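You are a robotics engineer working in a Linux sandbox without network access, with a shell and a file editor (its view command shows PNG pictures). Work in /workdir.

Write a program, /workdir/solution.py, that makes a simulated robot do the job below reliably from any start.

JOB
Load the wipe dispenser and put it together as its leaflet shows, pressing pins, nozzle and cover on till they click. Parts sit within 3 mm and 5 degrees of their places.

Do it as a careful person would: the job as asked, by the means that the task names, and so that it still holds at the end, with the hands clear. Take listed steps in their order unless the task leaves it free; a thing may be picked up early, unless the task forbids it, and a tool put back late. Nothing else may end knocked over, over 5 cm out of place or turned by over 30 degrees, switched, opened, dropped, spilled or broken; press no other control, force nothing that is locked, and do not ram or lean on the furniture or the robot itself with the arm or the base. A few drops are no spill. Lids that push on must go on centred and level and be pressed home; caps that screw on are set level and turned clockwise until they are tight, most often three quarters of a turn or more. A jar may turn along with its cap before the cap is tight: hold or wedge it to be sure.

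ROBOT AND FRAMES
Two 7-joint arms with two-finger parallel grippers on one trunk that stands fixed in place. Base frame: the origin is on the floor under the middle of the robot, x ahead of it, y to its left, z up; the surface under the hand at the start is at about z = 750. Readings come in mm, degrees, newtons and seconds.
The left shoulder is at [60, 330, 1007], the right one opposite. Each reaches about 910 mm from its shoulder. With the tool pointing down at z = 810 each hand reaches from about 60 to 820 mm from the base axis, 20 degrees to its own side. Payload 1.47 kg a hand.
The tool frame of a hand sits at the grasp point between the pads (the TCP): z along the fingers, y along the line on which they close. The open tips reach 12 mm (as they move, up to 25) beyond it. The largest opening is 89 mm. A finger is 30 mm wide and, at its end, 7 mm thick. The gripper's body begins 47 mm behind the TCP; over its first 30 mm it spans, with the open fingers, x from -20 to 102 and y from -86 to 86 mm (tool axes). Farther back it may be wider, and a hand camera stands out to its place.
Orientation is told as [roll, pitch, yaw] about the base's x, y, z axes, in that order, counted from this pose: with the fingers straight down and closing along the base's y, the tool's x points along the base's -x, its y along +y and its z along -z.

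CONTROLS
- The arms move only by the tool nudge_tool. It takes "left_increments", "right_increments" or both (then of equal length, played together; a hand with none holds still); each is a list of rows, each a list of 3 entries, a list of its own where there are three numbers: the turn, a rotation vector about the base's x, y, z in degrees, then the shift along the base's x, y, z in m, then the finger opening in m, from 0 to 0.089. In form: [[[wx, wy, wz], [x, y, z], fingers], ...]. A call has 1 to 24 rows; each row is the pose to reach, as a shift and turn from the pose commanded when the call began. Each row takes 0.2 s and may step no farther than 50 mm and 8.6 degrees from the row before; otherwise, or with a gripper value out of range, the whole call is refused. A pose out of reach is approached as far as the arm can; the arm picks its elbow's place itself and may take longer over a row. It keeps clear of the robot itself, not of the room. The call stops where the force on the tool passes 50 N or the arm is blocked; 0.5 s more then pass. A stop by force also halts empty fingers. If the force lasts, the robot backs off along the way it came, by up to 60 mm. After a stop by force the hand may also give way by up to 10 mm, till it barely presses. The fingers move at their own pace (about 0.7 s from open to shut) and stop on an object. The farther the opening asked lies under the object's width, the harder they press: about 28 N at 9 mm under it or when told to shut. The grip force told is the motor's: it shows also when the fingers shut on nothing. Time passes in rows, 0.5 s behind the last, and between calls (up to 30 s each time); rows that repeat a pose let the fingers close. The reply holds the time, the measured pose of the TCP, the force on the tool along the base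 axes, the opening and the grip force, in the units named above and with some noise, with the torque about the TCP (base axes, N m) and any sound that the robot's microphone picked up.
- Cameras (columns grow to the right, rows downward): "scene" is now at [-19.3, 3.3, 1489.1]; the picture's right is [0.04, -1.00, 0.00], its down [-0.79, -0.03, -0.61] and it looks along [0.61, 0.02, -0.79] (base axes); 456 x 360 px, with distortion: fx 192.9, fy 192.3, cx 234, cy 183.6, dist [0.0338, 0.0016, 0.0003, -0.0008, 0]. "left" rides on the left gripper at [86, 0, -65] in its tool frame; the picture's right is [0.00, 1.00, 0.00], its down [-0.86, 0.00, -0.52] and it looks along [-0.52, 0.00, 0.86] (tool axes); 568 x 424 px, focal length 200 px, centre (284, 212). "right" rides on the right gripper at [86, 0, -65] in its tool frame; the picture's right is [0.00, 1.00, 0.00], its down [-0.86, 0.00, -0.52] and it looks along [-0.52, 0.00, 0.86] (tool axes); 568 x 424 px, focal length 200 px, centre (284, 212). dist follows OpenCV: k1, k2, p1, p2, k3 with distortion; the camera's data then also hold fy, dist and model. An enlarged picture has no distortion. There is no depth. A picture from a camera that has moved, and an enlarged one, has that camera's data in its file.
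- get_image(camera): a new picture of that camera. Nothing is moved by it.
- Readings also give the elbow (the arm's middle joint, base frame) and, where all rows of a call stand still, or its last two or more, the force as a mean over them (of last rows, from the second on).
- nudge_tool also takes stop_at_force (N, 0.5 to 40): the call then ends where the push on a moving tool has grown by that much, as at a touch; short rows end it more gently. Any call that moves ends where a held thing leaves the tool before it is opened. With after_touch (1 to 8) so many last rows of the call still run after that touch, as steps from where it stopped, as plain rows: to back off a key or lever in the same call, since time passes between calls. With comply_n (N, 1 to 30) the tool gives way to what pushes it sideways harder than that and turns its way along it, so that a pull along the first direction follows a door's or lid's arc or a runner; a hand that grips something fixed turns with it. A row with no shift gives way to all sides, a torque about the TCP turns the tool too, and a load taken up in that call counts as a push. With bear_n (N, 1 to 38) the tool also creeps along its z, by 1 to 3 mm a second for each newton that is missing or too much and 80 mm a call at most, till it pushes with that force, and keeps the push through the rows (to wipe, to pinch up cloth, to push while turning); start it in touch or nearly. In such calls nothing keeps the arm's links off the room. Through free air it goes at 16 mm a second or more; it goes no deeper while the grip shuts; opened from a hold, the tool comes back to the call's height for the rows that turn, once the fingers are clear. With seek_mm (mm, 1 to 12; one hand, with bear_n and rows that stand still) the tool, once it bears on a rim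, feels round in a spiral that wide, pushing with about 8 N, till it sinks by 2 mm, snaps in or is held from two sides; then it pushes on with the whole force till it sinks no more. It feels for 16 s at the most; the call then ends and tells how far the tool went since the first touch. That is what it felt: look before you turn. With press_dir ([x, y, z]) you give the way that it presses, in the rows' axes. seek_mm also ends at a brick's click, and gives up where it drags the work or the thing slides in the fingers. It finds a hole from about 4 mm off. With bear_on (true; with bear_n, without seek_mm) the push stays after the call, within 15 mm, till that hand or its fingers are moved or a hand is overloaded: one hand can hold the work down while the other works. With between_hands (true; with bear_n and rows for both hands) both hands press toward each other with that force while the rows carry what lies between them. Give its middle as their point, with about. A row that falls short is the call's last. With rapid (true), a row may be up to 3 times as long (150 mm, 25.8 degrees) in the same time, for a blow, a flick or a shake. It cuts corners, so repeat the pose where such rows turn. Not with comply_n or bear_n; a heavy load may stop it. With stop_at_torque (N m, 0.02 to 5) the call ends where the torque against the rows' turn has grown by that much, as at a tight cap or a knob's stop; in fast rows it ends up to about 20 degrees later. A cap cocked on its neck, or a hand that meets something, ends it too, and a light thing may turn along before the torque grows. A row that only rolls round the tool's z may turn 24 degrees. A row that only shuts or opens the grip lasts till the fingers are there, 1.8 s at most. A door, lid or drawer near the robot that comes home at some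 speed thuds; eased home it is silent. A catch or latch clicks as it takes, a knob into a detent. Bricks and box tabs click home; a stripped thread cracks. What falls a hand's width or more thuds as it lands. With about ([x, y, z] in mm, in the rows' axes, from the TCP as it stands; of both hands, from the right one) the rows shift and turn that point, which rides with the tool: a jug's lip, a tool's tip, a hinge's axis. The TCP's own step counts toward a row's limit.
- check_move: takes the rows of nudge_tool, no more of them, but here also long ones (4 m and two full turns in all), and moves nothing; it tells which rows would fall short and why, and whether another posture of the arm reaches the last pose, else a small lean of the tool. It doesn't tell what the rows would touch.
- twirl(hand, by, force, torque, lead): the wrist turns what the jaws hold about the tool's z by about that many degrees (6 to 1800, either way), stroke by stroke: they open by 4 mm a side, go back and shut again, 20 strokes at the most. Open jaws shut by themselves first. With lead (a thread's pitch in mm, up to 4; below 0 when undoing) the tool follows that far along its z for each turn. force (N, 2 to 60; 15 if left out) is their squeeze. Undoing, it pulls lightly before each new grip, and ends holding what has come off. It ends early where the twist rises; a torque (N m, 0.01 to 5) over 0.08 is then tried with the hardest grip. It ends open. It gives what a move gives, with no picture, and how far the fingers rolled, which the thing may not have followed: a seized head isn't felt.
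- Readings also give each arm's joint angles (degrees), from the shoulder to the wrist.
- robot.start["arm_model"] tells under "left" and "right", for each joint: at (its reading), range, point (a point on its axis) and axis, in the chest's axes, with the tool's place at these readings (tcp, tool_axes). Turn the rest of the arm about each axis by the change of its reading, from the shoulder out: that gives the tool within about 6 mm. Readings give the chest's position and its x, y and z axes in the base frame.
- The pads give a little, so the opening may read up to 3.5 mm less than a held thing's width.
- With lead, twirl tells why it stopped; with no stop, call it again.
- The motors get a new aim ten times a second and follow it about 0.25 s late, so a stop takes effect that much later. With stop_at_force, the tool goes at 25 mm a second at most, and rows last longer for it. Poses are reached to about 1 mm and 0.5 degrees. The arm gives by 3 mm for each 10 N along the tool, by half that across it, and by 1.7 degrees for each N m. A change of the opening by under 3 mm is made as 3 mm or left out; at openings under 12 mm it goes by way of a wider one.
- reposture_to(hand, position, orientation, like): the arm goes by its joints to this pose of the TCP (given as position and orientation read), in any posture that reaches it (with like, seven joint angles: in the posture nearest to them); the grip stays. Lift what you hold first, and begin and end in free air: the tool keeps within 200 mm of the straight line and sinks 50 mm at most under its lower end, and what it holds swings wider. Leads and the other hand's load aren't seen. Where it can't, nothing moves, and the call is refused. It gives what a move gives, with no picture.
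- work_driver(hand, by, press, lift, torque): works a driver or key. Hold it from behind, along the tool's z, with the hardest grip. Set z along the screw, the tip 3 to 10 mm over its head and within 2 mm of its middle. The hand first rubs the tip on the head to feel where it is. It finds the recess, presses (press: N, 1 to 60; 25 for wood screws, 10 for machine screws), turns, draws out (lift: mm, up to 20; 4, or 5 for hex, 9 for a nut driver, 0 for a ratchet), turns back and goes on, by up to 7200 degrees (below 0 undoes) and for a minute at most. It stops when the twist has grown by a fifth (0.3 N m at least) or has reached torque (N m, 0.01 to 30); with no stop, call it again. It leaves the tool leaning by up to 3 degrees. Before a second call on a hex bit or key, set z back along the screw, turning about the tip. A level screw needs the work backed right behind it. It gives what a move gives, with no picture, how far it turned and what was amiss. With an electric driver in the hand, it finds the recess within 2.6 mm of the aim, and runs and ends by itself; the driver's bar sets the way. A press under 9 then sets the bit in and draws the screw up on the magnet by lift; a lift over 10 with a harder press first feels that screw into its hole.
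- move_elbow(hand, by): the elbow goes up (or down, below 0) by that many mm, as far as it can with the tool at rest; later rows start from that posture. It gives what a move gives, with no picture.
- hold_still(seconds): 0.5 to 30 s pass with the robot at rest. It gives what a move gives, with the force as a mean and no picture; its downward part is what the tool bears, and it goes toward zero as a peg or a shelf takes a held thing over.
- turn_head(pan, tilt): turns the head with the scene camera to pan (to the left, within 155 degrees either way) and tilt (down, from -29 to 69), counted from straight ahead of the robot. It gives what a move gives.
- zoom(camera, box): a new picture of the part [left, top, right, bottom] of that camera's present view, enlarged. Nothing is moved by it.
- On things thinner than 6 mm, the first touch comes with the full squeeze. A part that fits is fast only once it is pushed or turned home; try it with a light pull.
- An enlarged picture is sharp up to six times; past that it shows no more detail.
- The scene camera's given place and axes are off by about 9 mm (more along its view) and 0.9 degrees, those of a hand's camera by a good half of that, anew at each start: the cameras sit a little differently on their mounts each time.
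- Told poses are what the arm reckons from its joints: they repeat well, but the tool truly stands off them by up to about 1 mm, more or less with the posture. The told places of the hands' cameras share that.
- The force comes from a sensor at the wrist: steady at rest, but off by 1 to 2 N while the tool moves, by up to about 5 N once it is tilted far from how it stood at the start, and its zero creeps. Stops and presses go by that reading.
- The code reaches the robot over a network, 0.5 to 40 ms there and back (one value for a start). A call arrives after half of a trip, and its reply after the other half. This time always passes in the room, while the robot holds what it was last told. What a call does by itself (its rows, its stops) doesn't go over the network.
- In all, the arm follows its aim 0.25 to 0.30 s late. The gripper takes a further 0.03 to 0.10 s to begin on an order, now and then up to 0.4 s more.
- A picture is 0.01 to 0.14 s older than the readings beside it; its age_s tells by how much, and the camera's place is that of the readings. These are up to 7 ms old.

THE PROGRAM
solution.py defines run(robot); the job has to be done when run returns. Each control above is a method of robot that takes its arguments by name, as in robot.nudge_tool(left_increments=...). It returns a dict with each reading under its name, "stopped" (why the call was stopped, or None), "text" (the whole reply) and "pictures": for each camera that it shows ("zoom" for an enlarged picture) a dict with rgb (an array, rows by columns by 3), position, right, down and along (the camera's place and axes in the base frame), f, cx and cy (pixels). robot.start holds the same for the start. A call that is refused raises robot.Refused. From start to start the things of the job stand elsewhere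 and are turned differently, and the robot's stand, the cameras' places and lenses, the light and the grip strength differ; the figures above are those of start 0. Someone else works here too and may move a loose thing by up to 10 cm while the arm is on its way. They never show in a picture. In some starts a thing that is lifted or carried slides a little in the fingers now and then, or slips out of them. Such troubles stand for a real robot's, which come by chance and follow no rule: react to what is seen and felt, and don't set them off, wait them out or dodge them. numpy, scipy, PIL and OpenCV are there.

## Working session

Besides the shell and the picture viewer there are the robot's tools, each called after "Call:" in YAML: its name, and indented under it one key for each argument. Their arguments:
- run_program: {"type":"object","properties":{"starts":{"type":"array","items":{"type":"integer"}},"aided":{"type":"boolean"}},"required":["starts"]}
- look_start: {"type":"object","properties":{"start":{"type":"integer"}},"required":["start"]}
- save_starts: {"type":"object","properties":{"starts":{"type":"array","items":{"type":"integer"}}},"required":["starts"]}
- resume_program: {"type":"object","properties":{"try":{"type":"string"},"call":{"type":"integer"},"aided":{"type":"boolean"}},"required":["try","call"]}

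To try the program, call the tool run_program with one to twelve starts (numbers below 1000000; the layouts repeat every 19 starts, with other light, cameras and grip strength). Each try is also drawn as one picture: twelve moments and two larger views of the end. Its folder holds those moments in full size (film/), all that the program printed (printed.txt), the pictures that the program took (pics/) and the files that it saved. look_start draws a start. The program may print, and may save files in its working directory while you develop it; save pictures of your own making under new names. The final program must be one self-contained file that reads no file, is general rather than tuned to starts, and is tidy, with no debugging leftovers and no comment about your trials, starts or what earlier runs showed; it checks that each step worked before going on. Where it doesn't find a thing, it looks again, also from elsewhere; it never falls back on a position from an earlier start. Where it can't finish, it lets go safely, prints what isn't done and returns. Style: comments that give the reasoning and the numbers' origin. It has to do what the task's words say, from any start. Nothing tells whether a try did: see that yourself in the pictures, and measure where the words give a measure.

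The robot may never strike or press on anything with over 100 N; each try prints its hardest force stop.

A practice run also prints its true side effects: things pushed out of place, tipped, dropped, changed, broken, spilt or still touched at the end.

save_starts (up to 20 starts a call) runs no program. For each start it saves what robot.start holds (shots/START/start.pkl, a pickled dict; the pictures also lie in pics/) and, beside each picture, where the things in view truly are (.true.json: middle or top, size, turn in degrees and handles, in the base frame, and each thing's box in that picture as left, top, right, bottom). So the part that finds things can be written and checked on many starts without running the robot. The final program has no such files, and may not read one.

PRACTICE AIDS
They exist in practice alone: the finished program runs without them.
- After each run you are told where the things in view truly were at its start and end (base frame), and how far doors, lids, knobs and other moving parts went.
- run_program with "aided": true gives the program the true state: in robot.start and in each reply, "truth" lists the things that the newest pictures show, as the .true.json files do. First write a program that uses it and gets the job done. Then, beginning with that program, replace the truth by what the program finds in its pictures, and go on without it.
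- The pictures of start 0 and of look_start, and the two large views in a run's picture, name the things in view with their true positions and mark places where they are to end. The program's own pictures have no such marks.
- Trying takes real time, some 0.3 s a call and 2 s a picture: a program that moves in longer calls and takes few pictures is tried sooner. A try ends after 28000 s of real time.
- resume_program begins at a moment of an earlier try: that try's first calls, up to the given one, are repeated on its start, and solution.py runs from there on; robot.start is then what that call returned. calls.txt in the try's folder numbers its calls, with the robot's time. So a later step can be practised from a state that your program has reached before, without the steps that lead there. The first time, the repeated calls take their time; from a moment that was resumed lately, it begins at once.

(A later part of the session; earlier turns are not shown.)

View /workdir/pics/m1.png

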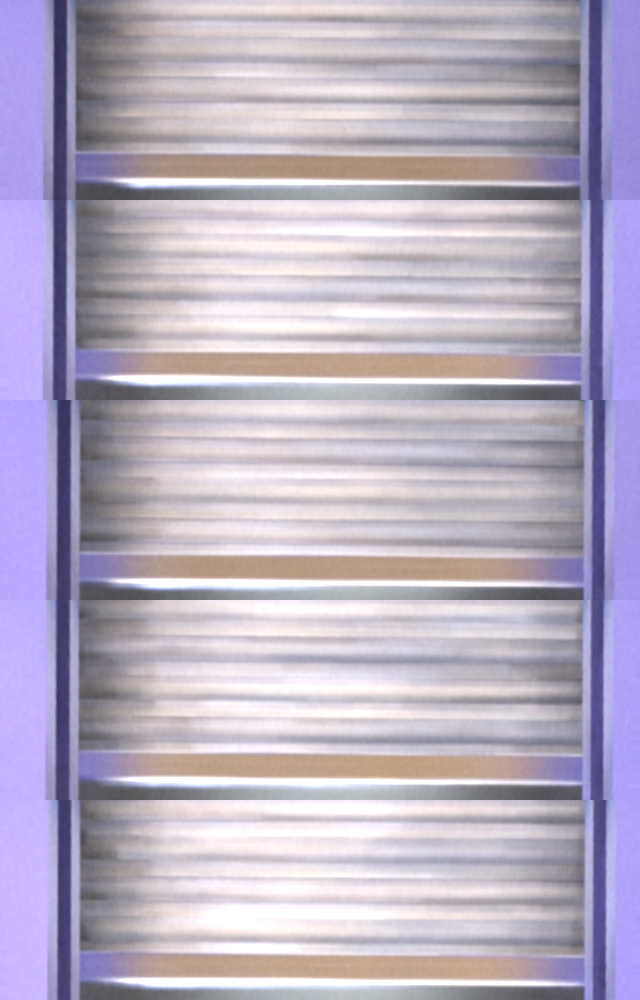

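```bash
cd /workdir && wc -l src/*.py && cat src/i_job.py
```

```text
    84 src/a_base.py
   253 src/b_shapes.py
   232 src/c_vision.py
   203 src/d_arm.py
   163 src/e_scene.py
   192 src/f_find.py
   270 src/g_plan.py
   256 src/h_eyes.py
   428 src/i_job.py
  2081 total
# ---------------------------------------------------------------- the job

TRIES = 8
# Where to try a part, in steps of its play along the case's x and y, while it finds no way in.
PROBES = [(0, 0), (0, 0), (0, 1), (0, -1), (1, 0), (-1, 0), (1, 1), (-1, -1), (1, -1), (-1, 1)]


def seated(shape, T, seat):
    """Whether a part at T is in its seat, or needs only a push from above to get there."""
    shift = offset(seat, T)[0]
    lean, swing = angle(T[:3, 2], UP), angle(T[:3, 0], seat[:3, 0])
    if shape in STANDING:
        return norm(shift[:2]) < 2.5 and lean < 10 and shift[2] < STANDING[shape] + 3
    return (norm(shift[:2]) < 2.8 and lean < 3.5 and min(swing, 180 - swing) < 4
            and shift[2] < {WINDOW: 46}.get(shape, 3))


class Job:
    def __init__(self, robot):
        self.arms = [Arm(robot, side) for side in ('left', 'right')]
        self.scene = Scene(self.arms)
        self.eyes, self.planner = Eyes(self.scene), Planner(self.scene)
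        self.todo = list(STEPS)
        self.placed = None  # the part of the present step, once it is let go at its seat

    @property
    def carrier(self):
        return next((arm for arm in self.arms if arm.held), None)

    def survey(self):
        wanted = [shape for shape, _ in self.todo]
        for part in (self.placed, self.carrier and self.carrier.held):
            if part:
                wanted.remove(part.shape)
        self.eyes.survey(wanted, self.todo[0])

    # ------------------------------------------------------------ taking and letting go

    def sight(self, arm, part, earlier=()):
        """Measures a loose part anew in an enlarged shot, together with earlier ones."""
        shape, T, others = part.shape, part.pose, self.scene.screens([part])
        shot = arm.look(around(shape, T, 6 if earlier else 14))
        lean = angle(T[:3, 2], UP) % 90
        slack, axes = (TIPPED if 2 < lean < 88 else LEVEL), np.eye(3)
        if shape is WINDOW and T[2, 2] > 0.98:
            slack, axes = SLOTTED, levelled(T, 0)[:3, :3]
        if earlier:  # two views tell the height as well
            slack = np.maximum(slack, (0, 0, 1.5, 0, 0, 0))
            T, share = fit(shape, T, [shot, *earlier], slack, others, 2, axes=axes)
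        else:
            T, share = fit(shape, T, [shot], slack, others, shift=8, axes=axes)
            if share < 0.8:
                at = apply(T, shape.middle + 6 * (shape is PIN) * UP)
                T, share = max((T, share), locate(self.scene, shape, shot, at, heading(T[:3, 0]), others),
                               key=lambda result: result[1])
        mark(shot, shape, T, share)  #DEV
        log('near' if earlier else 'far', T, share)  #DEV
        if share < 0.5:
            self.eyes.doubt(part)
            raise Retry(f'the {shape.name} is not where it was')
        part.put(T)
        return shot

    def pick(self, parts, goal):
        """Takes one of the parts, if possible so that it can go straight to goal."""
        plan = self.planner.choose(parts, goal)
        for _ in range(3):
            if plan is None:
                self.drag(parts)
                raise Retry(f'the {parts[0].shape.name} lies where the fingers do not fit')
            part, arm, grasp, T = plan
            log('pick', part.shape.name, arm.side, T @ DOWN, grasp.width, grasp.wide, grasp.short)  #DEV
            arm.order = grasp.wide
            self.planner.failed.append((arm, T))  # till the hand has got there
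            self.eyes.go(arm, T @ pose((0, 0, -HOVER)))
            self.planner.failed.pop()
            far = self.sight(arm, part)
            T = self.planner.adjust(arm, part, grasp, T)
            if T is not None:
                break
            plan = self.planner.choose(parts, goal)
        else:
            self.eyes.doubt(part)
            raise Retry(f'no grasp on the {part.shape.name} holds good at a close look')
        arm.order = grasp.wide
        self.eyes.go(arm, T @ pose((0, 0, -28)))
        hold = inverse(part.pose) @ T
        self.sight(arm, part, [far])
        T = part.pose @ hold
        self.planner.failed.append((arm, T))
        arm.align(T @ pose((0, 0, -20)), 1.0)
        for _ in range(2):  # the force reading alone may end a move, as it is 1 to 2 N off
            if arm.feel(offset(arm.aim, T)[0], 3, 4.0) and norm(offset(arm.tool, T)[0]) > 1.5:
                log('touch at pick', offset(arm.tool, T)[0])  #DEV
                continue
            break
        if norm(offset(arm.tool, T)[0]) > 3:
            self.eyes.doubt(part, 150)
            raise Retry(f'the fingers met something beside the {part.shape.name}')
        arm.grip(grasp.shut)
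        log('gripped', arm.opening, arm.squeeze, offset(arm.tool, T)[0])  #DEV
        if not max(grasp.width - 5, grasp.shut + 1) < arm.opening < grasp.width + 3:
            arm.grip(grasp.wide)
            self.eyes.doubt(part)
            raise Retry(f'the fingers missed the {part.shape.name}')
        self.planner.failed.pop()
        # The fingers draw the part to their middle and square; along them it stays as it lay.
        shift, turn = offset(np.eye(4), inverse(arm.tool) @ T)
        arm.taken = pose(shift * (1, 0, 1), pitch=turn[1]) @ inverse(grasp.tool)
        part.holder, part.local = arm, arm.taken
        arm.held, arm.grasp = part, grasp
        arm.glide(raised(arm.aim, 40), 10)
        return arm

    def drag(self, parts):
        """Draws one of the parts into the open: at 4 N the rubber fingertips hold it better
        than the board does. In any case the parts are then looked for anew."""
        plan = next(((part, *way) for part in parts if (way := self.planner.to_drag(part))), None)
        if plan:
            part, arm, T, shift = plan
            log('drag', part.shape.name, part.pose, shift)  #DEV
            arm.order = 0
            self.eyes.go(arm, raised(T, 60))
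            self.sight(arm, part)
            arm.glide(raised(T, 25))
            if arm.feel(-30 * UP, 1.5, 2):
                arm.play([arm.aim] * 2 + line(arm.aim, moved(arm.aim, shift), 8), bear_n=4,
                         press_dir=[0, 0, -1])
                arm.aim = arm.tool
                part.put(moved(part.pose, shift))
            arm.glide(raised(arm.aim, 70), 15)
        for part in parts:
            self.eyes.doubt(part, 150)
        self.planner.failed = []

    def in_hand(self, arm):
        """Measures how the part lies between the fingers: it may have slid, or swung about them."""
        part, shape = arm.held, arm.held.shape
        shot = arm.look(around(shape, part.pose, 10))
        slack, swings = (1, 1, 2, 1, 2.5, 1), (0, -10, 10, -20, 20)
        if shape in (PAD, NOZZLE):
            shape = shape.squashed(part.local[1, :3], arm.opening / arm.grasp.width)
        elif arm.grasp.width == WINDOW.size[1]:  # seen edge on, it shows no more than a slide
            slack, swings = (0.3, 0.15, 4, 0.15, 0.3, 0.15), (0,)
        pinch = pose((0, 0, tip_reach(arm.opening) - 6))
        best, most = None, 0.45
        for swing, slide in itertools.product(swings, (0, 4, 8)):
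            guess = arm.tool @ pinch @ pose(pitch=swing) @ inverse(pinch) @ arm.taken
            T, share = fit(shape, raised(guess, -slide), [shot], slack, axes=arm.tool[:3, :3])
            if share - 0.1 * bool(swing) > most + 0.03:
                best, most = T, share - 0.1 * bool(swing)
            if most > 0.9:
                break
        if best is not None:
            mark(shot, part.shape, best, most)  #DEV
            part.put(best, arm)
        log('in hand', apply(part.local, shape.middle) - apply(arm.taken, shape.middle), offset(arm.taken, part.local)[1], most)  #DEV

    def release(self, arm, play=8):
        part, arm.held = arm.held, None
        part.put(part.pose)
        arm.grip(max(arm.grasp.width + play, 14))
        arm.glide(raised(arm.aim, 70), 15)

    def lay_down(self, arm, goal):
        """Lays the held part on a free place of the board, ready to be taken to goal."""
        part, shape = arm.held, arm.held.shape
        self.in_hand(arm)
        T = self.planner.stopover(arm, part, arm.grasp, goal)
        self.eyes.go(arm, raised(T, 30))
        if arm.feel(-30 * UP, 3) and arm.tool[2, 3] - T[2, 3] > 6:
            for other in self.scene.loose():
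                if norm(other.middle - part.middle) < 200:
                    self.eyes.doubt(other)
            raise Retry(f'something lies where the {shape.name} was to go')
        if topples(shape, arm.grasp):
            self.release(arm, 60)
            self.eyes.doubt(part)
            return
        self.release(arm)
        # It comes to rest on the side that is lowest.
        down = part.pose[:3, 1 if shape is WINDOW else 2]
        level = down * (1, 1, 0) if shape is PIN else np.sign(down[2]) * UP
        T = moved(part.pose, turn=np.cross(down, level) / max(norm(np.cross(down, level)), 1e-9) * angle(down, level))
        part.put(settle(shape, T, -UP, self.scene.ground()))
        log('staged', part.pose)  #DEV

    # ------------------------------------------------------------ setting in

    def insert(self, arm, seat):
        """Sets the held part in at its seat. False if that can't be done with the present hold."""
        scene, eyes = self.scene, self.eyes
        part, shape, short = arm.held, arm.held.shape, arm.grasp.short
        rim = {PIN: LID_TOP, NOZZLE: COLLAR_TOP, COVER: COLLAR_TOP + 9}.get(shape, CASE_TOP) - seat[2, 3]
        play = {WINDOW: 0.8, PIN: 1.5}.get(shape, 2.0)  # what clearance and chamfers forgive
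        # From this height over its seat on, a part is guided and can be let go.
        enough = {WINDOW: 44, PAD: 8, REFILL: 8, PLATE: 8}.get(shape, rim - 2.5)

        def target(height, probe=(0, 0)):
            return scene.case.pose @ moved(seat, (*np.multiply(probe, play), height)) @ inverse(part.local)

        def plan(seats):
            """Of these seats, which are alike, the one that the hand gets to best."""
            tools = [scene.case.pose @ raised(S, short + 2) @ inverse(part.local) for S in seats]
            put = self.planner.best(arm, tools, (arm.grasp.width, arm.grasp.width + 8), [part], 3, 70)
            return put and next((S,) for S, T in zip(seats, tools) if T is put[1])

        for probe in PROBES:
            if not (chosen := plan(alike(shape, seat))):
                return False
            seat = chosen[0]
            # Seen from two heights with the hand turned as it will be, the seat and the part
            # share the errors of camera and arm, which then cancel. The first look is from as
            # steeply above as the arm allows.
            looks = [moved(target(rim + up), -target(0)[:3, 0] * (aside, aside, 0))
                     for up, aside in ((70, 40), (34, 40), (20, 40), (34, 0), (12, 0))[shape is not PIN:]]
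            eyes.go(arm, next((T for T in looks if scene.room_at(arm, T) > 4), looks[-1]))
            self.in_hand(arm)
            shots = [eyes.top_shot(arm)]
            if not eyes.track(shots):
                eyes.retrieve_case()
                continue
            if not plan([seat]):
                continue
            arm.glide(target(rim + 10))
            self.in_hand(arm)
            if shape in (WINDOW, *STANDING):
                eyes.track(shots + [eyes.top_shot(arm)], 0)
            arm.align(target(rim + 4, probe), 0.4 * play)
            log('aligned', probe, offset(arm.tool, target(rim + 4, probe))[0])  #DEV
            height = self.lower(arm, target(0)[2, 3], short, rim, enough)
            if height < enough:
                self.release(arm, 20 if shape is PIN else 8)  # a pin may sway
                stands = shape in STANDING or (shape is WINDOW and height > 2)
                part.put(scene.case.pose @ raised(seat, height * stands), scene.case)
                self.placed = part
                return True
            arm.glide(raised(arm.aim, rim + 10 - height), 10)
        return False

    def lower(self, arm, home, short, rim, enough):
        """Lowers the held part by touch; returns how far it then is over its seat.

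        home is the tool's height with the part in its seat. Under the rim, rubbing may end
        a move early, so it goes on with a little more force."""
        arm.clicks, zero, shape = 0, arm.force, arm.held.shape
        for force in (3, 5, 8):
            try:
                arm.feel((home + (short or -3.5) - arm.tool[2, 3]) * UP, 2, force)
            except Slipped:
                if arm.tool[2, 3] - home > enough:
                    raise
                return arm.tool[2, 3] - home
            height = arm.tool[2, 3] - home
            log('lowered', arm.held.shape.name, bool(arm.stopped), height, arm.force)  #DEV
            if height < (enough if shape is PIN else short + 2.5) or (force > 3 and height > rim - 2):
                break
        # A pin that merely stands in its hole may topple out. It takes 6 to 10 N to make it stick.
        if shape is PIN and height < enough:
            for push in arm.bear_down(zero):
                if push > 13 or arm.tool[2, 3] - home < short + 0.7:
                    break
            height = arm.tool[2, 3] - home
            log('stuck', height, push)  #DEV
            arm.play([arm.tool] * 2)
        return height

    def lose(self, part):
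        """Forgets where a part is; it will be looked for where it was last."""
        self.eyes.doubt(part)
        self.placed = None

    def check(self, arm, seat):
        """Looks whether the part that was let go stands in its seat: from where the hand is,
        and, if that leaves a doubt, from other sides."""
        scene, part = self.scene, self.placed
        for yaw, tilt in ((None, None), (25, 12), (115, -14), (205, 38)):
            if yaw and not self.eyes.view(arm, part.middle, 200, (yaw, yaw + 30), (tilt, 12, -5, 28)):
                continue
            if part.shape is LID:  # it hides the case's rim, and may have drawn the case along
                scene.lid = part
                self.eyes.track([self.eyes.top_shot(arm)])
                scene.lid = None
            home = scene.case.pose @ seat
            # A window that was let go high in its grooves may have slid down by itself.
            slid = part.shape is WINDOW and part.pose[2, 3] > home[2, 3] + 3
            for guess in (part.pose, home) if slid else (part.pose,):
                T, share = self.eyes.in_case(arm, part.shape, guess, [part])
                if share > 0.65 and seated(part.shape, T, home):
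                    return T
        self.lose(part)
        raise Retry(f'the {part.shape.name} does not sit right')

    def press(self, part, seat):
        """Presses a part down with the shut fingertips: till it clicks, or, if it has no click,
        till it is felt to stand on its seat."""
        shape = part.shape
        home = apply(self.scene.case.pose @ seat, shape.size[2] * UP)[2] + tip_reach(0)
        if not (found := self.planner.to_touch(part, apply(part.pose, (shape.size[2] + 8) * UP))):
            raise Retry(f'the {shape.name} cannot be reached')
        arm, over = found
        arm.order = 0
        self.eyes.go(arm, raised(over, 10))
        arm.align(over, 0.8)
        zero = arm.force
        arm.feel((home - 2 - over[2, 3]) * UP, 2)
        for push in arm.bear_down(zero):
            height, clicked = arm.tool[2, 3] - home, any(a.clicks for a in self.arms)
            if push > (41 if shape in STANDING else 12) or height < -4:
                break
            if clicked and height < 1.5 and push > (15 if height < 0.5 else 22):
                break
        arm.follow(line(arm.aim, arm.tool, 10) + line(arm.tool, raised(over, 40)))
        part.put(self.scene.case.pose @ raised(seat, height * (height > 2)), self.scene.case)
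        if height < -2.5:
            self.lose(part)
            raise Retry(f'the {shape.name} is not in its seat')
        self.check(arm, seat)
        if height > 2:
            raise Retry(f'the {shape.name} does not go home')

    def step(self):
        """Does the first of the steps that are still to do, going on from where it has got to."""
        shape, seat = self.todo[0]
        for _ in range(5):
            goal = self.scene.case.pose @ seat
            if self.eyes.doubts or not (self.placed or self.carrier or self.scene.loose(shape)):
                self.survey()
            for part in self.scene.loose(shape):
                if seated(shape, part.pose, goal):  # it has fallen into place
                    part.put(part.pose, self.scene.case)
                    self.placed = part
            if self.placed:
                break
            if not (self.carrier or self.scene.loose(shape)):
                raise Retry(f'no {shape.name} is to be seen')
            arm = self.carrier or self.pick(self.scene.loose(shape), goal)
            if arm.grasp.final and self.insert(arm, seat):
                seen = self.check(arm, seat)
                if shape in (WINDOW, *STANDING):  # it is pressed where it stands
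                    self.placed.put(seen, self.scene.case)
            else:
                self.lay_down(arm, goal)
        if not self.placed:
            raise Retry(f'the {shape.name} does not go in')
        if shape in STANDING or (shape is WINDOW and self.placed.local[2, 3] > seat[2, 3] + 1):
            self.press(self.placed, seat)
        if shape is LID:
            self.scene.lid = self.placed
        self.placed = None
        for arm in self.arms:
            arm.clicks = 0
        self.todo.pop(0)

    def secure(self):
        """A pin that lies at the board's edge, or beside the board, may roll off the table at
        the first jolt. It is laid in a safe place before anything else is touched."""
        goal = self.scene.case.pose @ next(seat for shape, seat in STEPS if shape is PIN)
        if not self.carrier:
            self.survey()
        for _ in range(4):
            risky = [p for p in self.scene.loose(PIN) if abs(p.pose[2, 2]) < 0.7
                     and self.scene.inset(apply(p.pose, 21 * UP)) < 12]
            if not (risky or self.carrier):
                break
            self.lay_down(self.carrier or self.pick(risky, goal), goal)

    # ------------------------------------------------------------ keeping at it

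    def recover(self, trouble):
        arm = self.scene.active
        if arm is None:
            return
        if isinstance(trouble, Slipped):
            arm = self.carrier
            self.lose(arm.held)
            arm.held = None
        # Up, over whatever may lie there now, but no farther than the arm reaches with ease.
        arm.aim, chain = arm.tool, arm.chain
        way = line(arm.aim, raised(arm.aim, max(TABLE_TOP + 190 - arm.aim[2, 3], 0)), 15)
        least = min(chain.ease(arm.joints), 0) - 5
        arm.play(list(itertools.takewhile(lambda T: chain.ease(chain.solve(T, arm.joints)) > least, way)))

    def persist(self, action):
        """Does the action, starting anew after each trouble."""
        trouble = None
        for _ in range(TRIES):
            try:
                if trouble:
                    self.recover(trouble)
                return action()
            except Retry as error:
                trouble = error
                log('RETRY', trouble)  #DEV
        raise trouble

    def let_go(self):
        """Puts down what a hand still holds: on a free place or, failing that, right below."""
        arm = self.carrier
        if arm is None:
            return
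        try:
            self.lay_down(arm, self.scene.case.pose @ self.todo[0][1])
        except Retry:
            if arm.held:
                arm.feel((TABLE_TOP - arm.aim[2, 3]) * UP, 3)
                self.release(arm)

    def withdraw(self):
        self.let_go()
        if self.scene.active:
            self.scene.travel(self.scene.active, self.scene.active.rest)


def run(robot):
    job = Job(robot)
    try:
        job.persist(job.eyes.prepare)
        job.persist(job.secure)
        while job.todo:
            job.persist(job.step)
        print('The dispenser is loaded and put together.')
    except Retry as trouble:
        print(f'Stopped: {trouble}. Not done:', ', '.join(shape.name for shape, _ in job.todo))
    try:
        job.persist(job.withdraw)
    except Retry as trouble:
        print(f'The hands are not parked: {trouble}.')
```

```bash
cd /workdir && cat src/d_arm.py
```

```text
# ---------------------------------------------------------------- arms

class Chain:
    """An arm's joints, for planning. Plans keep the third joint at 0, and so the elbow up."""

    EASY = np.array([20.0, 10, 0, 100, 0, 70, 0])
    # Inside these the arm keeps off the head, is not stretched, and has its wrist bent.
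    # Near the last joint's end (175) the robot would swing its elbow far out instead.
    LOW = np.array([-100, -100, -100, 35, -100, 15, -158])
    HIGH = np.array([80, 100, 100, 177, 100, 160, 158])

    def __init__(self, start, side):
        model = start['arm_model'][side]
        chest, self.tool = np.eye(4), np.eye(4)
        chest[:3] = np.transpose([*start['chest axes'], start['chest position']])
        self.tool[:3] = np.transpose([*model['tool_axes'], model['tcp']])
        self.tool = chest @ self.tool
        self.at, self.points = np.array(model['at']), apply(chest, model['point'])
        self.axes = np.array(model['axis']) @ chest[:3, :3].T
        self.axes /= np.linalg.norm(self.axes, axis=1, keepdims=True)
        self.skew = np.array([np.cross(np.eye(3), axis) for axis in self.axes])
        self.shoulder = self.points[0]

    def place(self, joints):
        """The tool's pose, and a point on each joint's axis with its direction."""
        a = np.radians(joints - self.at)[:, None, None]
        steps = np.tile(np.eye(4), (7, 1, 1))
        steps[:, :3, :3] += np.sin(a) * self.skew + (1 - np.cos(a)) * self.skew @ self.skew
        steps[:, :3, 3] = self.points - np.einsum('ijk,ik->ij', steps[:, :3, :3], self.points)
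        frames = np.array(list(itertools.accumulate(steps, np.matmul)))
        turned = [np.einsum('ijk,ik->ij', frames[:, :3, :3], v) for v in (self.points, self.axes)]
        return frames[-1] @ self.tool, turned[0] + frames[:, :3, 3], turned[1]

    def solve(self, T, near=None):
        """The joints that give the tool pose T, by damped Newton steps; None if there are none."""
        joints = self.EASY.copy() if near is None else np.array(near, float)
        free = [0, 1, 3, 4, 5, 6]
        if near is None:  # face the target, and roll the tool about right
            tool, _, axes = self.place(joints)
            joints[0] += axes[0, 2] * (heading(T[:3, 3] - self.shoulder)
                                       - heading(tool[:3, 3] - self.shoulder))
            tool, _, axes = self.place(joints)
            joints[6] = offset(tool, T)[1] @ axes[6]
        for _ in range(25):
            tool, points, axes = self.place(joints)
            shift, turn = offset(tool, T)
            if norm(shift) < 0.2 and norm(turn) < 0.1:
                return (joints + 180) % 360 - 180 if near is None else joints
            J = np.vstack([np.cross(axes, tool[:3, 3] - points).T / 300, axes.T])[:, free]
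            error = np.r_[np.degrees(shift / 300), turn]
            step = np.linalg.solve(J.T @ J + 1e-4 * np.eye(6), J.T @ error)
            joints[free] += step * min(1, 25 / np.abs(step).max())
            if joints[3] < 15:  # the elbow is straight, and still the arm is too short
                break
        return None

    def ease(self, joints):
        """Degrees that the joints stay inside their comfortable range; below 0 outside it."""
        return -99.0 if joints is None else np.minimum(joints - self.LOW, self.HIGH - joints).min()

    def links(self, joints):
        """Points along the forearm and the wrist."""
        points = self.place(joints)[1]
        return np.vstack([np.linspace(points[3], points[4], 7), np.linspace(points[4], points[6], 3)])


def line(A, B, step=40.0):
    """Poses from A (left out) to B, within a row's limits of 50 mm and 8.6 degrees."""
    shift, turn = offset(A, B)
    n = int(np.ceil(max(norm(shift) / step, norm(turn) / 8, 0.01)))
    return [moved(A, shift * k / n, turn * k / n) for k in range(1, n + 1)]


class Arm:
    """Moves, readings and pictures of one arm. `aim` follows the pose that is commanded."""

    def __init__(self, robot, side):
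        self.robot, self.side = robot, side
        self.chain = Chain(robot.start, side)
        self.focal = robot.start['pictures'][side]['f']
        self.mount = MOUNT
        self.held, self.grasp = None, None  # the part between the fingers, and how it was taken
        self.taken = None  # the part's pose in the tool frame when the fingers had shut
        self.clicks = 0
        outward = np.sign(self.chain.shoulder[1])
        self.rest = pose((350, outward * 350, 1040), yaw=outward * 60) @ DOWN  # out of the other's way
        self.note(robot.start)
        self.aim, self.order = self.tool, min(self.opening, 89)

    def note(self, reply):
        def reading(name):
            return reply.get(f'{self.side}_{name}')

        self.tool = pose(reading('position'), *reading('orientation')) @ DOWN
        self.force = np.array(reading('mean force') or reading('wrist_force'))
        self.opening, self.squeeze = reading('grip_width'), reading('gripper_force')
        self.joints = np.array(reading('joint angles'))
        self.stopped = reply['stopped']
        self.text = reply['text']  #DEV
        self.clicks += bool(re.search('heard:.*(snap|click)', reply['text']))

    def watch(self):
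        """Fingers that have lost their part close to the opening that was asked."""
        if self.held and (self.opening < self.order + 1 or 'left the tool' in (self.stopped or '')):
            raise Slipped(f'the {self.held.shape.name} slipped out of the fingers')

    def play(self, poses, **options):
        """Moves through the poses. Returns False if the robot stopped on the way."""
        for first in range(0, len(poses), 22):  # 22 rows of 8 degrees stay under half a turn
            batch = poses[first:first + 22]
            rows = [[turn.tolist(), (shift / 1000).tolist(), self.order / 1000]
                    for shift, turn in (offset(self.aim, T) for T in batch)]
            self.note(self.robot.nudge_tool(**{f'{self.side}_increments': rows}, **options))
            self.aim = self.tool if self.stopped else batch[-1]
            trace(self, len(rows), options)  #DEV
            self.watch()
            if self.stopped:
                return False
        return True

    def follow(self, poses):
        """Moves through free air and comes to rest at the last pose."""
        if not self.play(poses + [poses[-1]] * 2):
            raise Retry(f'the {self.side} arm was stopped: {self.stopped}')
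        # After a stop the commanded pose is known only to half a millimetre. Each move ends
        # with a scatter of that size, so a third of what is missing is put down to the aim.
        shift, turn = offset(self.aim, self.tool)
        if norm(shift) > 4 or norm(turn) > 2.5:
            self.aim = self.tool
            log(self.text)  #DEV
            raise Retry(f'the {self.side} arm fell short by {norm(shift):.0f} mm')
        self.aim = moved(self.aim, shift / 3, turn / 3)

    def glide(self, target, step=40.0):
        self.follow(line(self.aim, target, step))

    def align(self, target, within):
        """Glides to target, and comes in anew while the tool ends more than `within` mm aside.

        The joints ignore very small steps, hence the detour."""
        self.glide(target)
        for _ in range(4):
            if norm(offset(self.tool, target)[0][:2]) <= within:
                break
            self.follow([moved(target, (1.5, 1.5, 1.5), (0.8, 0.8, 0.8))] * 2 + [target])

    def feel(self, shift, step, force=3.0):
        """Moves by shift in rows of `step` mm till something pushes back. True at a touch.

        The robot stops 0.25 s late and the arm is as stiff as 3 N/mm, so rows of 2 mm
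        (10 mm/s) add some 7 N to the force."""
        return not self.play(line(self.aim, moved(self.aim, shift), step), stop_at_force=force)

    def bear_down(self, zero):
        """Presses harder and harder, by some 2.3 N a step, and yields the push before each step.

        zero: the force reading in free air. Sideways forces are let off as they come."""
        touch, before = self.tool, 0.0
        outward = (touch[:3, 3] - self.chain.shoulder) * (1, 1, 0)
        for _ in range(40):
            push = self.force - zero
            log('press', self.tool[2, 3], push, offset(touch, self.tool)[0][:2], self.clicks > 0)  #DEV
            yield push[2]
            # Under load the arm gives way outward, by 0.27 mm a newton, and would tip the part.
            aside = (0.6 * offset(self.tool, touch)[0] + push / 8
                     - 0.27 * max(push[2] - before, 0) * outward / norm(outward))
            before = push[2]
            self.play([moved(self.aim, (*aside[:2], -2))] * 3)

    def grip(self, opening):
        self.order = float(np.clip(opening, 0, 89))
        self.play([self.aim] * 4)

    def swing(self, target, joints):
        """Goes to target by the joints. Unlike long runs of rows, over which the elbow wanders
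        outward, this ends in the very posture that the planning assumes."""
        told = Rotation.from_matrix((target @ DOWN)[:3, :3]).as_euler('xyz', degrees=True)
        try:
            self.note(self.robot.reposture_to(hand=self.side, position=target[:3, 3].tolist(),
                                              orientation=told.tolist(), like=joints.tolist()))
        except self.robot.Refused:  # the same way is then gone in rows
            way = [self.chain.place(q)[0] for q in np.linspace(self.joints, joints, 16)[1:-1]]
            log('swing refused', target @ DOWN, joints)  #DEV
            return self.follow([T for ends in zip([self.aim, *way], [*way, target]) for T in line(*ends)])
        self.aim = self.tool if self.stopped else target
        trace(self, 0, 'reposture')  #DEV
        self.watch()
        if self.stopped:
            raise Retry(f'the {self.side} arm was stopped: {self.stopped}')

    def look(self, points=None, screens=()):
        """A picture, enlarged to just hold the points; six times is as sharp as it gets."""
        corner, size = np.zeros(2), PICTURE.astype(float)
        if points is not None:
            local = apply(inverse(self.tool @ self.mount), points)
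            uv = PICTURE / 2 + self.focal * local[:, :2] / np.maximum(local[:, 2:], 1)
            low, high = np.clip([uv.min(0), uv.max(0)], 0, PICTURE)
            size = PICTURE * np.clip(max((high - low) / PICTURE), 1 / 6, 1)
            corner = np.clip((low + high - size) / 2, 0, PICTURE - size)
        reply = self.robot.zoom(camera=self.side, box=[*corner.tolist(), *(corner + size).tolist()])
        shot = Shot(reply['pictures']['zoom'], self, [(fingers(round(self.opening)), self.tool), *screens])
        keep(shot, reply)  #DEV
        return shot
```

```bash
cd /workdir && cat src/a_base.py src/b_shapes.py
```

```text
"""Loads and assembles the wipe dispenser in the order of its leaflet:
pad, two refills, weight plate, two windows, lid, four pins, nozzle, cover.

Every part goes through the same cycle: find it by colour, fit its model to the
edges in enlarged pictures, plan a grasp that is free at both ends, measure how
it lies in the hand, set it in by touch, and look whether it sits.
Units are mm, degrees and N; poses are 4x4 matrices in the base frame.
"""
import copy
import itertools
import re
from functools import cached_property, lru_cache

import cv2
import numpy as np
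from scipy.spatial import ConvexHull
from scipy.spatial.transform import Rotation


class Retry(Exception):
    """A step went wrong in a way that a fresh look and a new try may mend."""


class Slipped(Retry):
    """The part that a hand carried is no longer in it."""


# ---------------------------------------------------------------- poses

UP = np.array([0.0, 0.0, 1.0])


def pose(at=(0, 0, 0), roll=0, pitch=0, yaw=0):
    out = np.eye(4)
    out[:3, :3] = Rotation.from_euler('xyz', [roll, pitch, yaw], degrees=True).as_matrix()
    out[:3, 3] = at
    return out


def apply(T, points):
    return np.asarray(points, float) @ T[:3, :3].T + T[:3, 3]


def inverse(T):
    return np.linalg.inv(T)


def moved(T, shift=(0, 0, 0), turn=(0, 0, 0)):
    """T shifted along, and turned in place about, the base's axes (turn: rotation vector)."""
    out = T.copy()
    out[:3, :3] = Rotation.from_rotvec(np.radians(turn)).as_matrix() @ T[:3, :3]
    out[:3, 3] += shift
    return out


def offset(A, B):
    """The shift and turn for which moved(A, shift, turn) is B."""
    turn = Rotation.from_matrix(B[:3, :3] @ A[:3, :3].T).as_rotvec(degrees=True)
    return B[:3, 3] - A[:3, 3], turn


def raised(T, height):
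    return moved(T, height * UP)


def norm(v):
    return float(np.linalg.norm(v))


def angle(u, v):
    return float(np.degrees(np.arccos(np.clip(np.dot(u, v) / norm(u) / norm(v), -1, 1))))


def heading(v):
    return float(np.degrees(np.arctan2(v[1], v[0])))


def levelled(T, height):
    return pose((*T[:2, 3], height), yaw=heading(T[:3, 0]))


DOWN = pose(pitch=180)  # the tool's axes at the told orientation [0, 0, 0]


# ---------------------------------------------------------------- shapes

def outline(length, width, radius=0.0, at=(0, 0), z=0.0):
    """Corners of a level rounded rectangle, counter-clockwise; a circle at the largest radius."""
    points = []
    for k, (sx, sy) in enumerate(((1, 1), (-1, 1), (-1, -1), (1, -1))):
        for a in np.radians(90 * k + np.linspace(0, 90, 11 if radius else 1)):
            points.append((at[0] + sx * (length / 2 - radius) + radius * np.cos(a),
                           at[1] + sy * (width / 2 - radius) + radius * np.sin(a), z))
    points = np.array(points)
    return points[np.linalg.norm(points - np.roll(points, 1, 0), axis=1) > 1e-6]


def circle(diameter, z, at=(0, 0)):
    return outline(diameter, diameter, diameter / 2, at, z)


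def along_edge(a, b, spacing):
    """Evenly spread samples of the edge a-b: points, directions and the length of each."""
    length = norm(b - a)
    n = int(np.ceil(length / spacing))
    return (a + np.outer((np.arange(n) + 0.5) / n, b - a),
            np.tile((b - a) / length, (n, 1)), np.full(n, length / n))


class Block:
    """An upright prism with rounded corners; foot and top are chamfers as (inward, upward)."""

    def __init__(self, length, width, low, high, radius=0.0, at=(0, 0), foot=(0, 0), top=(0, 0)):
        self.centre = np.array([at[0], at[1], (low + high) / 2])
        self.half = np.array([length, width, high - low]) / 2
        self.radius = radius
        self.levels = {(foot[0], low), (0, low + foot[1]), (0, high - top[1]), (top[0], high)}

    @cached_property
    def hull(self):
        return ConvexHull(np.vstack([
            outline(*(2 * self.half[:2] - 2 * inset), max(self.radius - inset, 0), self.centre, z)
            for inset, z in sorted(self.levels)]))

    @cached_property
    def planes(self):
        return np.unique(self.hull.equations.round(6), axis=0)

    def edges(self, spacing):
        """Samples of all edges, each with the normals of the two faces that meet there."""
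        hull = self.hull
        for i, (corners, others) in enumerate(zip(hull.simplices, hull.neighbors)):
            for k, j in enumerate(others):
                n0, n1 = hull.equations[i, :3], hull.equations[j, :3]
                if i < j and n0 @ n1 < 0.9999:
                    p, t, w = along_edge(*hull.points[np.delete(corners, k)], spacing)
                    yield p, t, w, np.tile(n0, (len(p), 1)), np.tile(n1, (len(p), 1))

    def distance(self, points):
        """Signed distance of points from the block, leaving the chamfers aside."""
        q = np.abs(points - self.centre) - self.half
        a, b = q[..., 0] + self.radius, q[..., 1] + self.radius
        side = (np.hypot(np.maximum(a, 0), np.maximum(b, 0))
                + np.minimum(np.maximum(a, b), 0) - self.radius)
        return (np.hypot(np.maximum(side, 0), np.maximum(q[..., 2], 0))
                + np.minimum(np.maximum(side, q[..., 2]), 0))

    def crossing(self, eye, points, grow):
        """Where the rays from eye (0) through points (1) enter the block; inf if they miss."""
        normals, d = self.planes[:, :3], self.planes[:, 3] - grow
        rate = (points - eye) @ normals.T
        rate[np.abs(rate) < 1e-9] = 1e-9
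        t = -(normals @ eye + d) / rate
        enter = np.where(rate < 0, t, 0).max(1)
        return np.where(enter < np.where(rate > 0, t, np.inf).min(1), enter, np.inf)

    def skin(self, spacing):
        """Points all over the block's faces."""
        axes = [np.linspace(-h, h, int(np.ceil(2 * h / spacing)) + 1) for h in self.half]
        grid = np.stack(np.meshgrid(*axes), -1).reshape(-1, 3)
        grid = grid[(np.abs(grid) > self.half - 1e-6).any(1)]
        if self.radius:
            beyond = np.maximum(np.abs(grid[:, :2]) - self.half[:2] + self.radius, 0)
            length = np.maximum(np.linalg.norm(beyond, axis=1, keepdims=True), self.radius)
            grid[:, :2] -= np.sign(grid[:, :2]) * beyond * (1 - self.radius / length)
        return self.centre + grid


def disc(diameter, low, high, **chamfers):
    return Block(diameter, diameter, low, high, diameter / 2, **chamfers)


class Shape:
    """A rigid thing made of blocks, with its origin under its middle and x along its length.

    tint: its colour as (log R/G, log B/G).  rims: outlines on upward faces that show as
    edges, such as holes."""

    def __init__(self, name, blocks, tint=None, rims=(), round_=False, outlined=True):
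        self.name, self.blocks, self.tint, self.rims = name, blocks, tint, rims
        self.round, self.outlined = round_, outlined
        low = np.min([b.centre - b.half for b in blocks], 0)
        high = np.max([b.centre + b.half for b in blocks], 0)
        self.middle, self.size = (low + high) / 2, high - low
        self.span = norm(self.size) / 2
        self.strain = np.eye(3)

    def squashed(self, direction, share):
        """The shape as it looks when pressed to that share of its width along a direction."""
        shape = copy.copy(self)
        shape.strain = np.eye(3) - (1 - share) * np.outer(direction, direction)
        return shape

    @cached_property
    def samples(self):
        """Points, directions, lengths and face normals of the edges, and which are rims."""
        spacing = self.span / 30
        rows = [e for b in self.blocks for e in b.edges(spacing)] if self.outlined else []
        count = sum(len(e[0]) for e in rows)
        for rim in self.rims:
            for a, b in zip(rim, np.roll(rim, -1, 0)):
                p, t, w = along_edge(a, b, spacing)
                rows.append((p, t, w, np.tile(UP, (len(p), 1)), np.tile(-UP, (len(p), 1))))
        columns = [np.concatenate(c) for c in zip(*rows)]
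        return (*columns, np.arange(len(columns[0])) >= count)

    @cached_property
    def surface(self):
        """Points strewn evenly over the outer faces, and their normals."""
        triangles = np.vstack([b.hull.points[b.hull.simplices] for b in self.blocks])
        normals = np.vstack([b.hull.equations[:, :3] for b in self.blocks])
        areas = np.linalg.norm(np.cross(*(triangles[:, 1:] - triangles[:, :1]).swapaxes(0, 1)), axis=1)
        dice = np.random.default_rng(0)
        some = dice.choice(len(areas), 240, p=areas / areas.sum())
        points = np.einsum('ij,ijk->ik', dice.dirichlet((1, 1, 1), len(some)), triangles[some])
        outer = self.distance(np.eye(4), points + 2 * normals[some]) > 0
        return points[outer], normals[some][outer]

    @cached_property
    def skin(self):
        return np.vstack([b.skin(self.span / 8) for b in self.blocks])

    def distance(self, T, points):
        local = apply(inverse(T), points)
        return np.min([b.distance(local) for b in self.blocks], 0)

    def crossing(self, T, eye, points, grow):
        back = inverse(T)
        eye, points = apply(back, eye), apply(back, points)
        return np.min([b.crossing(eye, points, grow) for b in self.blocks], 0)


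# The kit. Sizes and tints were measured in enlarged pictures of a calibrated hand camera.
SIGNS = ((1, 1), (1, -1), (-1, 1), (-1, -1))
HOLES = [(75 * sx, 29 * sy) for sx, sy in SIGNS]
CASE_FLOOR, CASE_TOP, LID_TOP, COLLAR_TOP = 12, 72, 78, 88  # over the case's underside
GROOVE = 36.5  # from the case's middle to that of a window's groove


def wall_rim(side):
    """The top face of one half of the case: an end wall and two stubs with their grooves."""
    outer = outline(168, 84, 10, z=CASE_TOP)
    outer = outer[outer[:, 0] > 0]
    stub = [(24, 42), (24, 38.8), (28, 38.8), (28, 34.2), (24, 34.2), (24, 31), (66, 31)]
    inner = [(x, y, CASE_TOP) for x, y in stub + [(x, -y) for x, y in stub[::-1]]]
    return np.vstack([outer[np.argsort(np.arctan2(outer[:, 1], outer[:, 0]))], inner]) * (side, 1, 1)


CASE = Shape('case', [Block(168, 84, 0, CASE_FLOOR, 10)]
             + [Block(18, 84, 0, CASE_TOP, 8.9, (75 * s, 0)) for s in (1, -1)]
             + [Block(51, 11, 0, CASE_TOP, 0, (49.5 * sx, 36.5 * sy)) for sx, sy in SIGNS],
             (-0.02, 0.47), [wall_rim(1), wall_rim(-1)] + [circle(7.6, CASE_TOP, h) for h in HOLES],
             outlined=False)
PAD = Shape('moisture pad', [Block(127, 57, 0, 10, 1.5, foot=(1, 1), top=(1, 1))], (-0.70, 0.45))
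REFILL = Shape('wipe refill', [Block(123, 55, 0, 16)], (-0.06, 0.10))
PLATE = Shape('weight plate', [Block(124, 56, 0, 3, 6), Block(68, 24, 3, 14, 12)], (-0.07, 0.14),
              [outline(124, 56, 6, z=3), outline(68, 24, 12, z=14), outline(58, 14, 7, z=14)],
              outlined=False)  # its sides mirror the board
WINDOW = Shape('side window', [Block(55, 4, 0, 59, 0.7, foot=(0.6, 0.6), top=(0.6, 0.6))],
               (-0.19, 0.06))
# Of a window in its grooves only the top face shows well.
WINDOW_TOP = Shape('window top', [Block(55, 4, 58.4, 59)], WINDOW.tint)
LID = Shape('lid', [Block(168, 84, 6, 12, 10), disc(48, 12, 22, top=(1, 1))]
            + [Block(8, 61, 0, 6, 0, (61.5 * s, 0), foot=(2.5, 3)) for s in (1, -1)],
            (0.03, -0.01), [circle(8.4, 12, h) for h in HOLES])
# A pin stands on its tip: 16 mm of shank under 11 mm of head.
PIN = Shape('corner pin', [disc(7.2, 0, 16, foot=(1.2, 1.8)), disc(16, 16, 27, top=(1.3, 2))],
            (0.0, 0.65), round_=True)
NOZZLE = Shape('nozzle', [disc(31, 0, 8, foot=(1.5, 1.5)), disc(38, 8, 17, top=(1, 1))],
               (-0.81, 0.04), [circle(6, 17)], round_=True)
COVER = Shape('nozzle cover', [disc(48, 0, 14, top=(2, 2)), disc(18, 14, 26, top=(2, 2))],
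              (0.01, 0.49), round_=True)
SLABS = (PAD, REFILL, WINDOW)

# Fixtures of the parts board, in its frame: origin in the middle of its top, x as the case's.
BOARD_THICKNESS = 12
BOARD = Shape('board', [Block(800, 320, -BOARD_THICKNESS, 0)])
CASE_ON_BOARD = pose((0, 45, 0))
RACK = Shape('pin rack', [Block(160, 26, 0, 17)])
RACK_ON_BOARD = pose((225, -5, 0))
WINDOWS_ON_BOARD = [pose((x, 0, 0), yaw=90) for x in (-326, -366)]
STANDS = Shape('stands', [Block(72, 40, 0, 12, 0, (-346, 0)),  # the windows' holder, and the pad's ribs
                          Block(12, 46, 0, 8, 0, (-176, 105)), Block(12, 46, 0, 8, 0, (-254, 105))])
# The leaflet leans back by 20 degrees from a line 10 mm behind the board.
LEAFLET = Shape('leaflet', [Block(420, 100, 0, 285, 0, (0, 50))], (0.03, 0))
LEAFLET_ON_BOARD = pose((-40, 168, -BOARD_THICKNESS), roll=-20)
# Kept out of: the packs and bottles behind the board, and the walls to either side.
CLUTTER = Shape('clutter', [Block(1600, 300, -20, 70, 0, (0, 345)), Block(1600, 300, -20, 260, 0, (0, 450)),
                            Block(200, 2000, -800, 1200, 0, (720, 0)),
                            Block(200, 2000, -800, 1200, 0, (-760, 0))])
TABLE_TOP = 750
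TABLE = Shape('table', [Block(3000, 3000, -100, 0)])
TABLE_FRONT = 30  # the table's width before the board
# Past that, the grey of floor and robot shows. It is told in the board's frame.
BEYOND = Shape('beyond', [Block(3000, 1000, -12, -11, 0, (0, -660 - TABLE_FRONT))], (0, 0.1))
SHOULDER = Shape('shoulder', [disc(170, -400, 340)])  # with the upper arm standing on it


def tip_reach(opening):
    """How far the fingertips lie beyond the TCP: they swing on 55 mm links (felt on the board)."""
    return np.sqrt(55 ** 2 - (opening / 2 - 9) ** 2) - 29.7


@lru_cache(maxsize=None)
def fingers(opening):
    """The moving parts of the gripper in the tool frame, as the other hand's camera shows them."""
    tip, y = tip_reach(opening), opening / 2
    blocks = []
    for s in (1, -1):
        for length, inner, outer, low, high in ((30, 0, 7, -40, 0), (16, 7, 14, -45, -8),
                                                (29, 3, 19, -58, -40), (14, 14, 32, -70, -50),
                                                (14, 30, 52 - max(y - 30, 0) * 0.7, -86, -62)):
            blocks.append(Block(length, outer - inner, tip + low, tip + high, 0,
                                (0, s * (y + (inner + outer) / 2))))
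    return Shape('fingers', blocks)


# Palm, its upper part, the box on its back, camera, camera stalk, flange and wrist.
PALM = Shape('palm', [Block(48, 104, -85, -47, 0, (4, 0)), Block(68, 104, -155, -85, 0, (1, 0)),
                      Block(26, 30, -122, -78, 0, (-44, 0)), Block(35, 26, -102, -65, 0, (90, 0)),
                      Block(45, 12, -130, -88, 0, (55, 0)), Block(80, 80, -290, -155)])


@lru_cache(maxsize=None)
def finger_points(opening):
    blocks = fingers(opening).blocks
    points = np.vstack([b.skin(5 if i % 5 < 2 else 10) for i, b in enumerate(blocks)])
    # The pads' corners are rounded by 3 mm.
    corner = (np.abs(points[:, 0]) > 14.9) & (points[:, 2] > tip_reach(opening) - 0.1)
    points[corner] -= 0.9 * np.column_stack(
        [np.sign(points[corner, 0]), np.zeros(corner.sum()), np.ones(corner.sum())])
    return points


PALM_POINTS = np.vstack([b.skin(20 if b.centre[2] < -110 else 10) for b in PALM.blocks])
```

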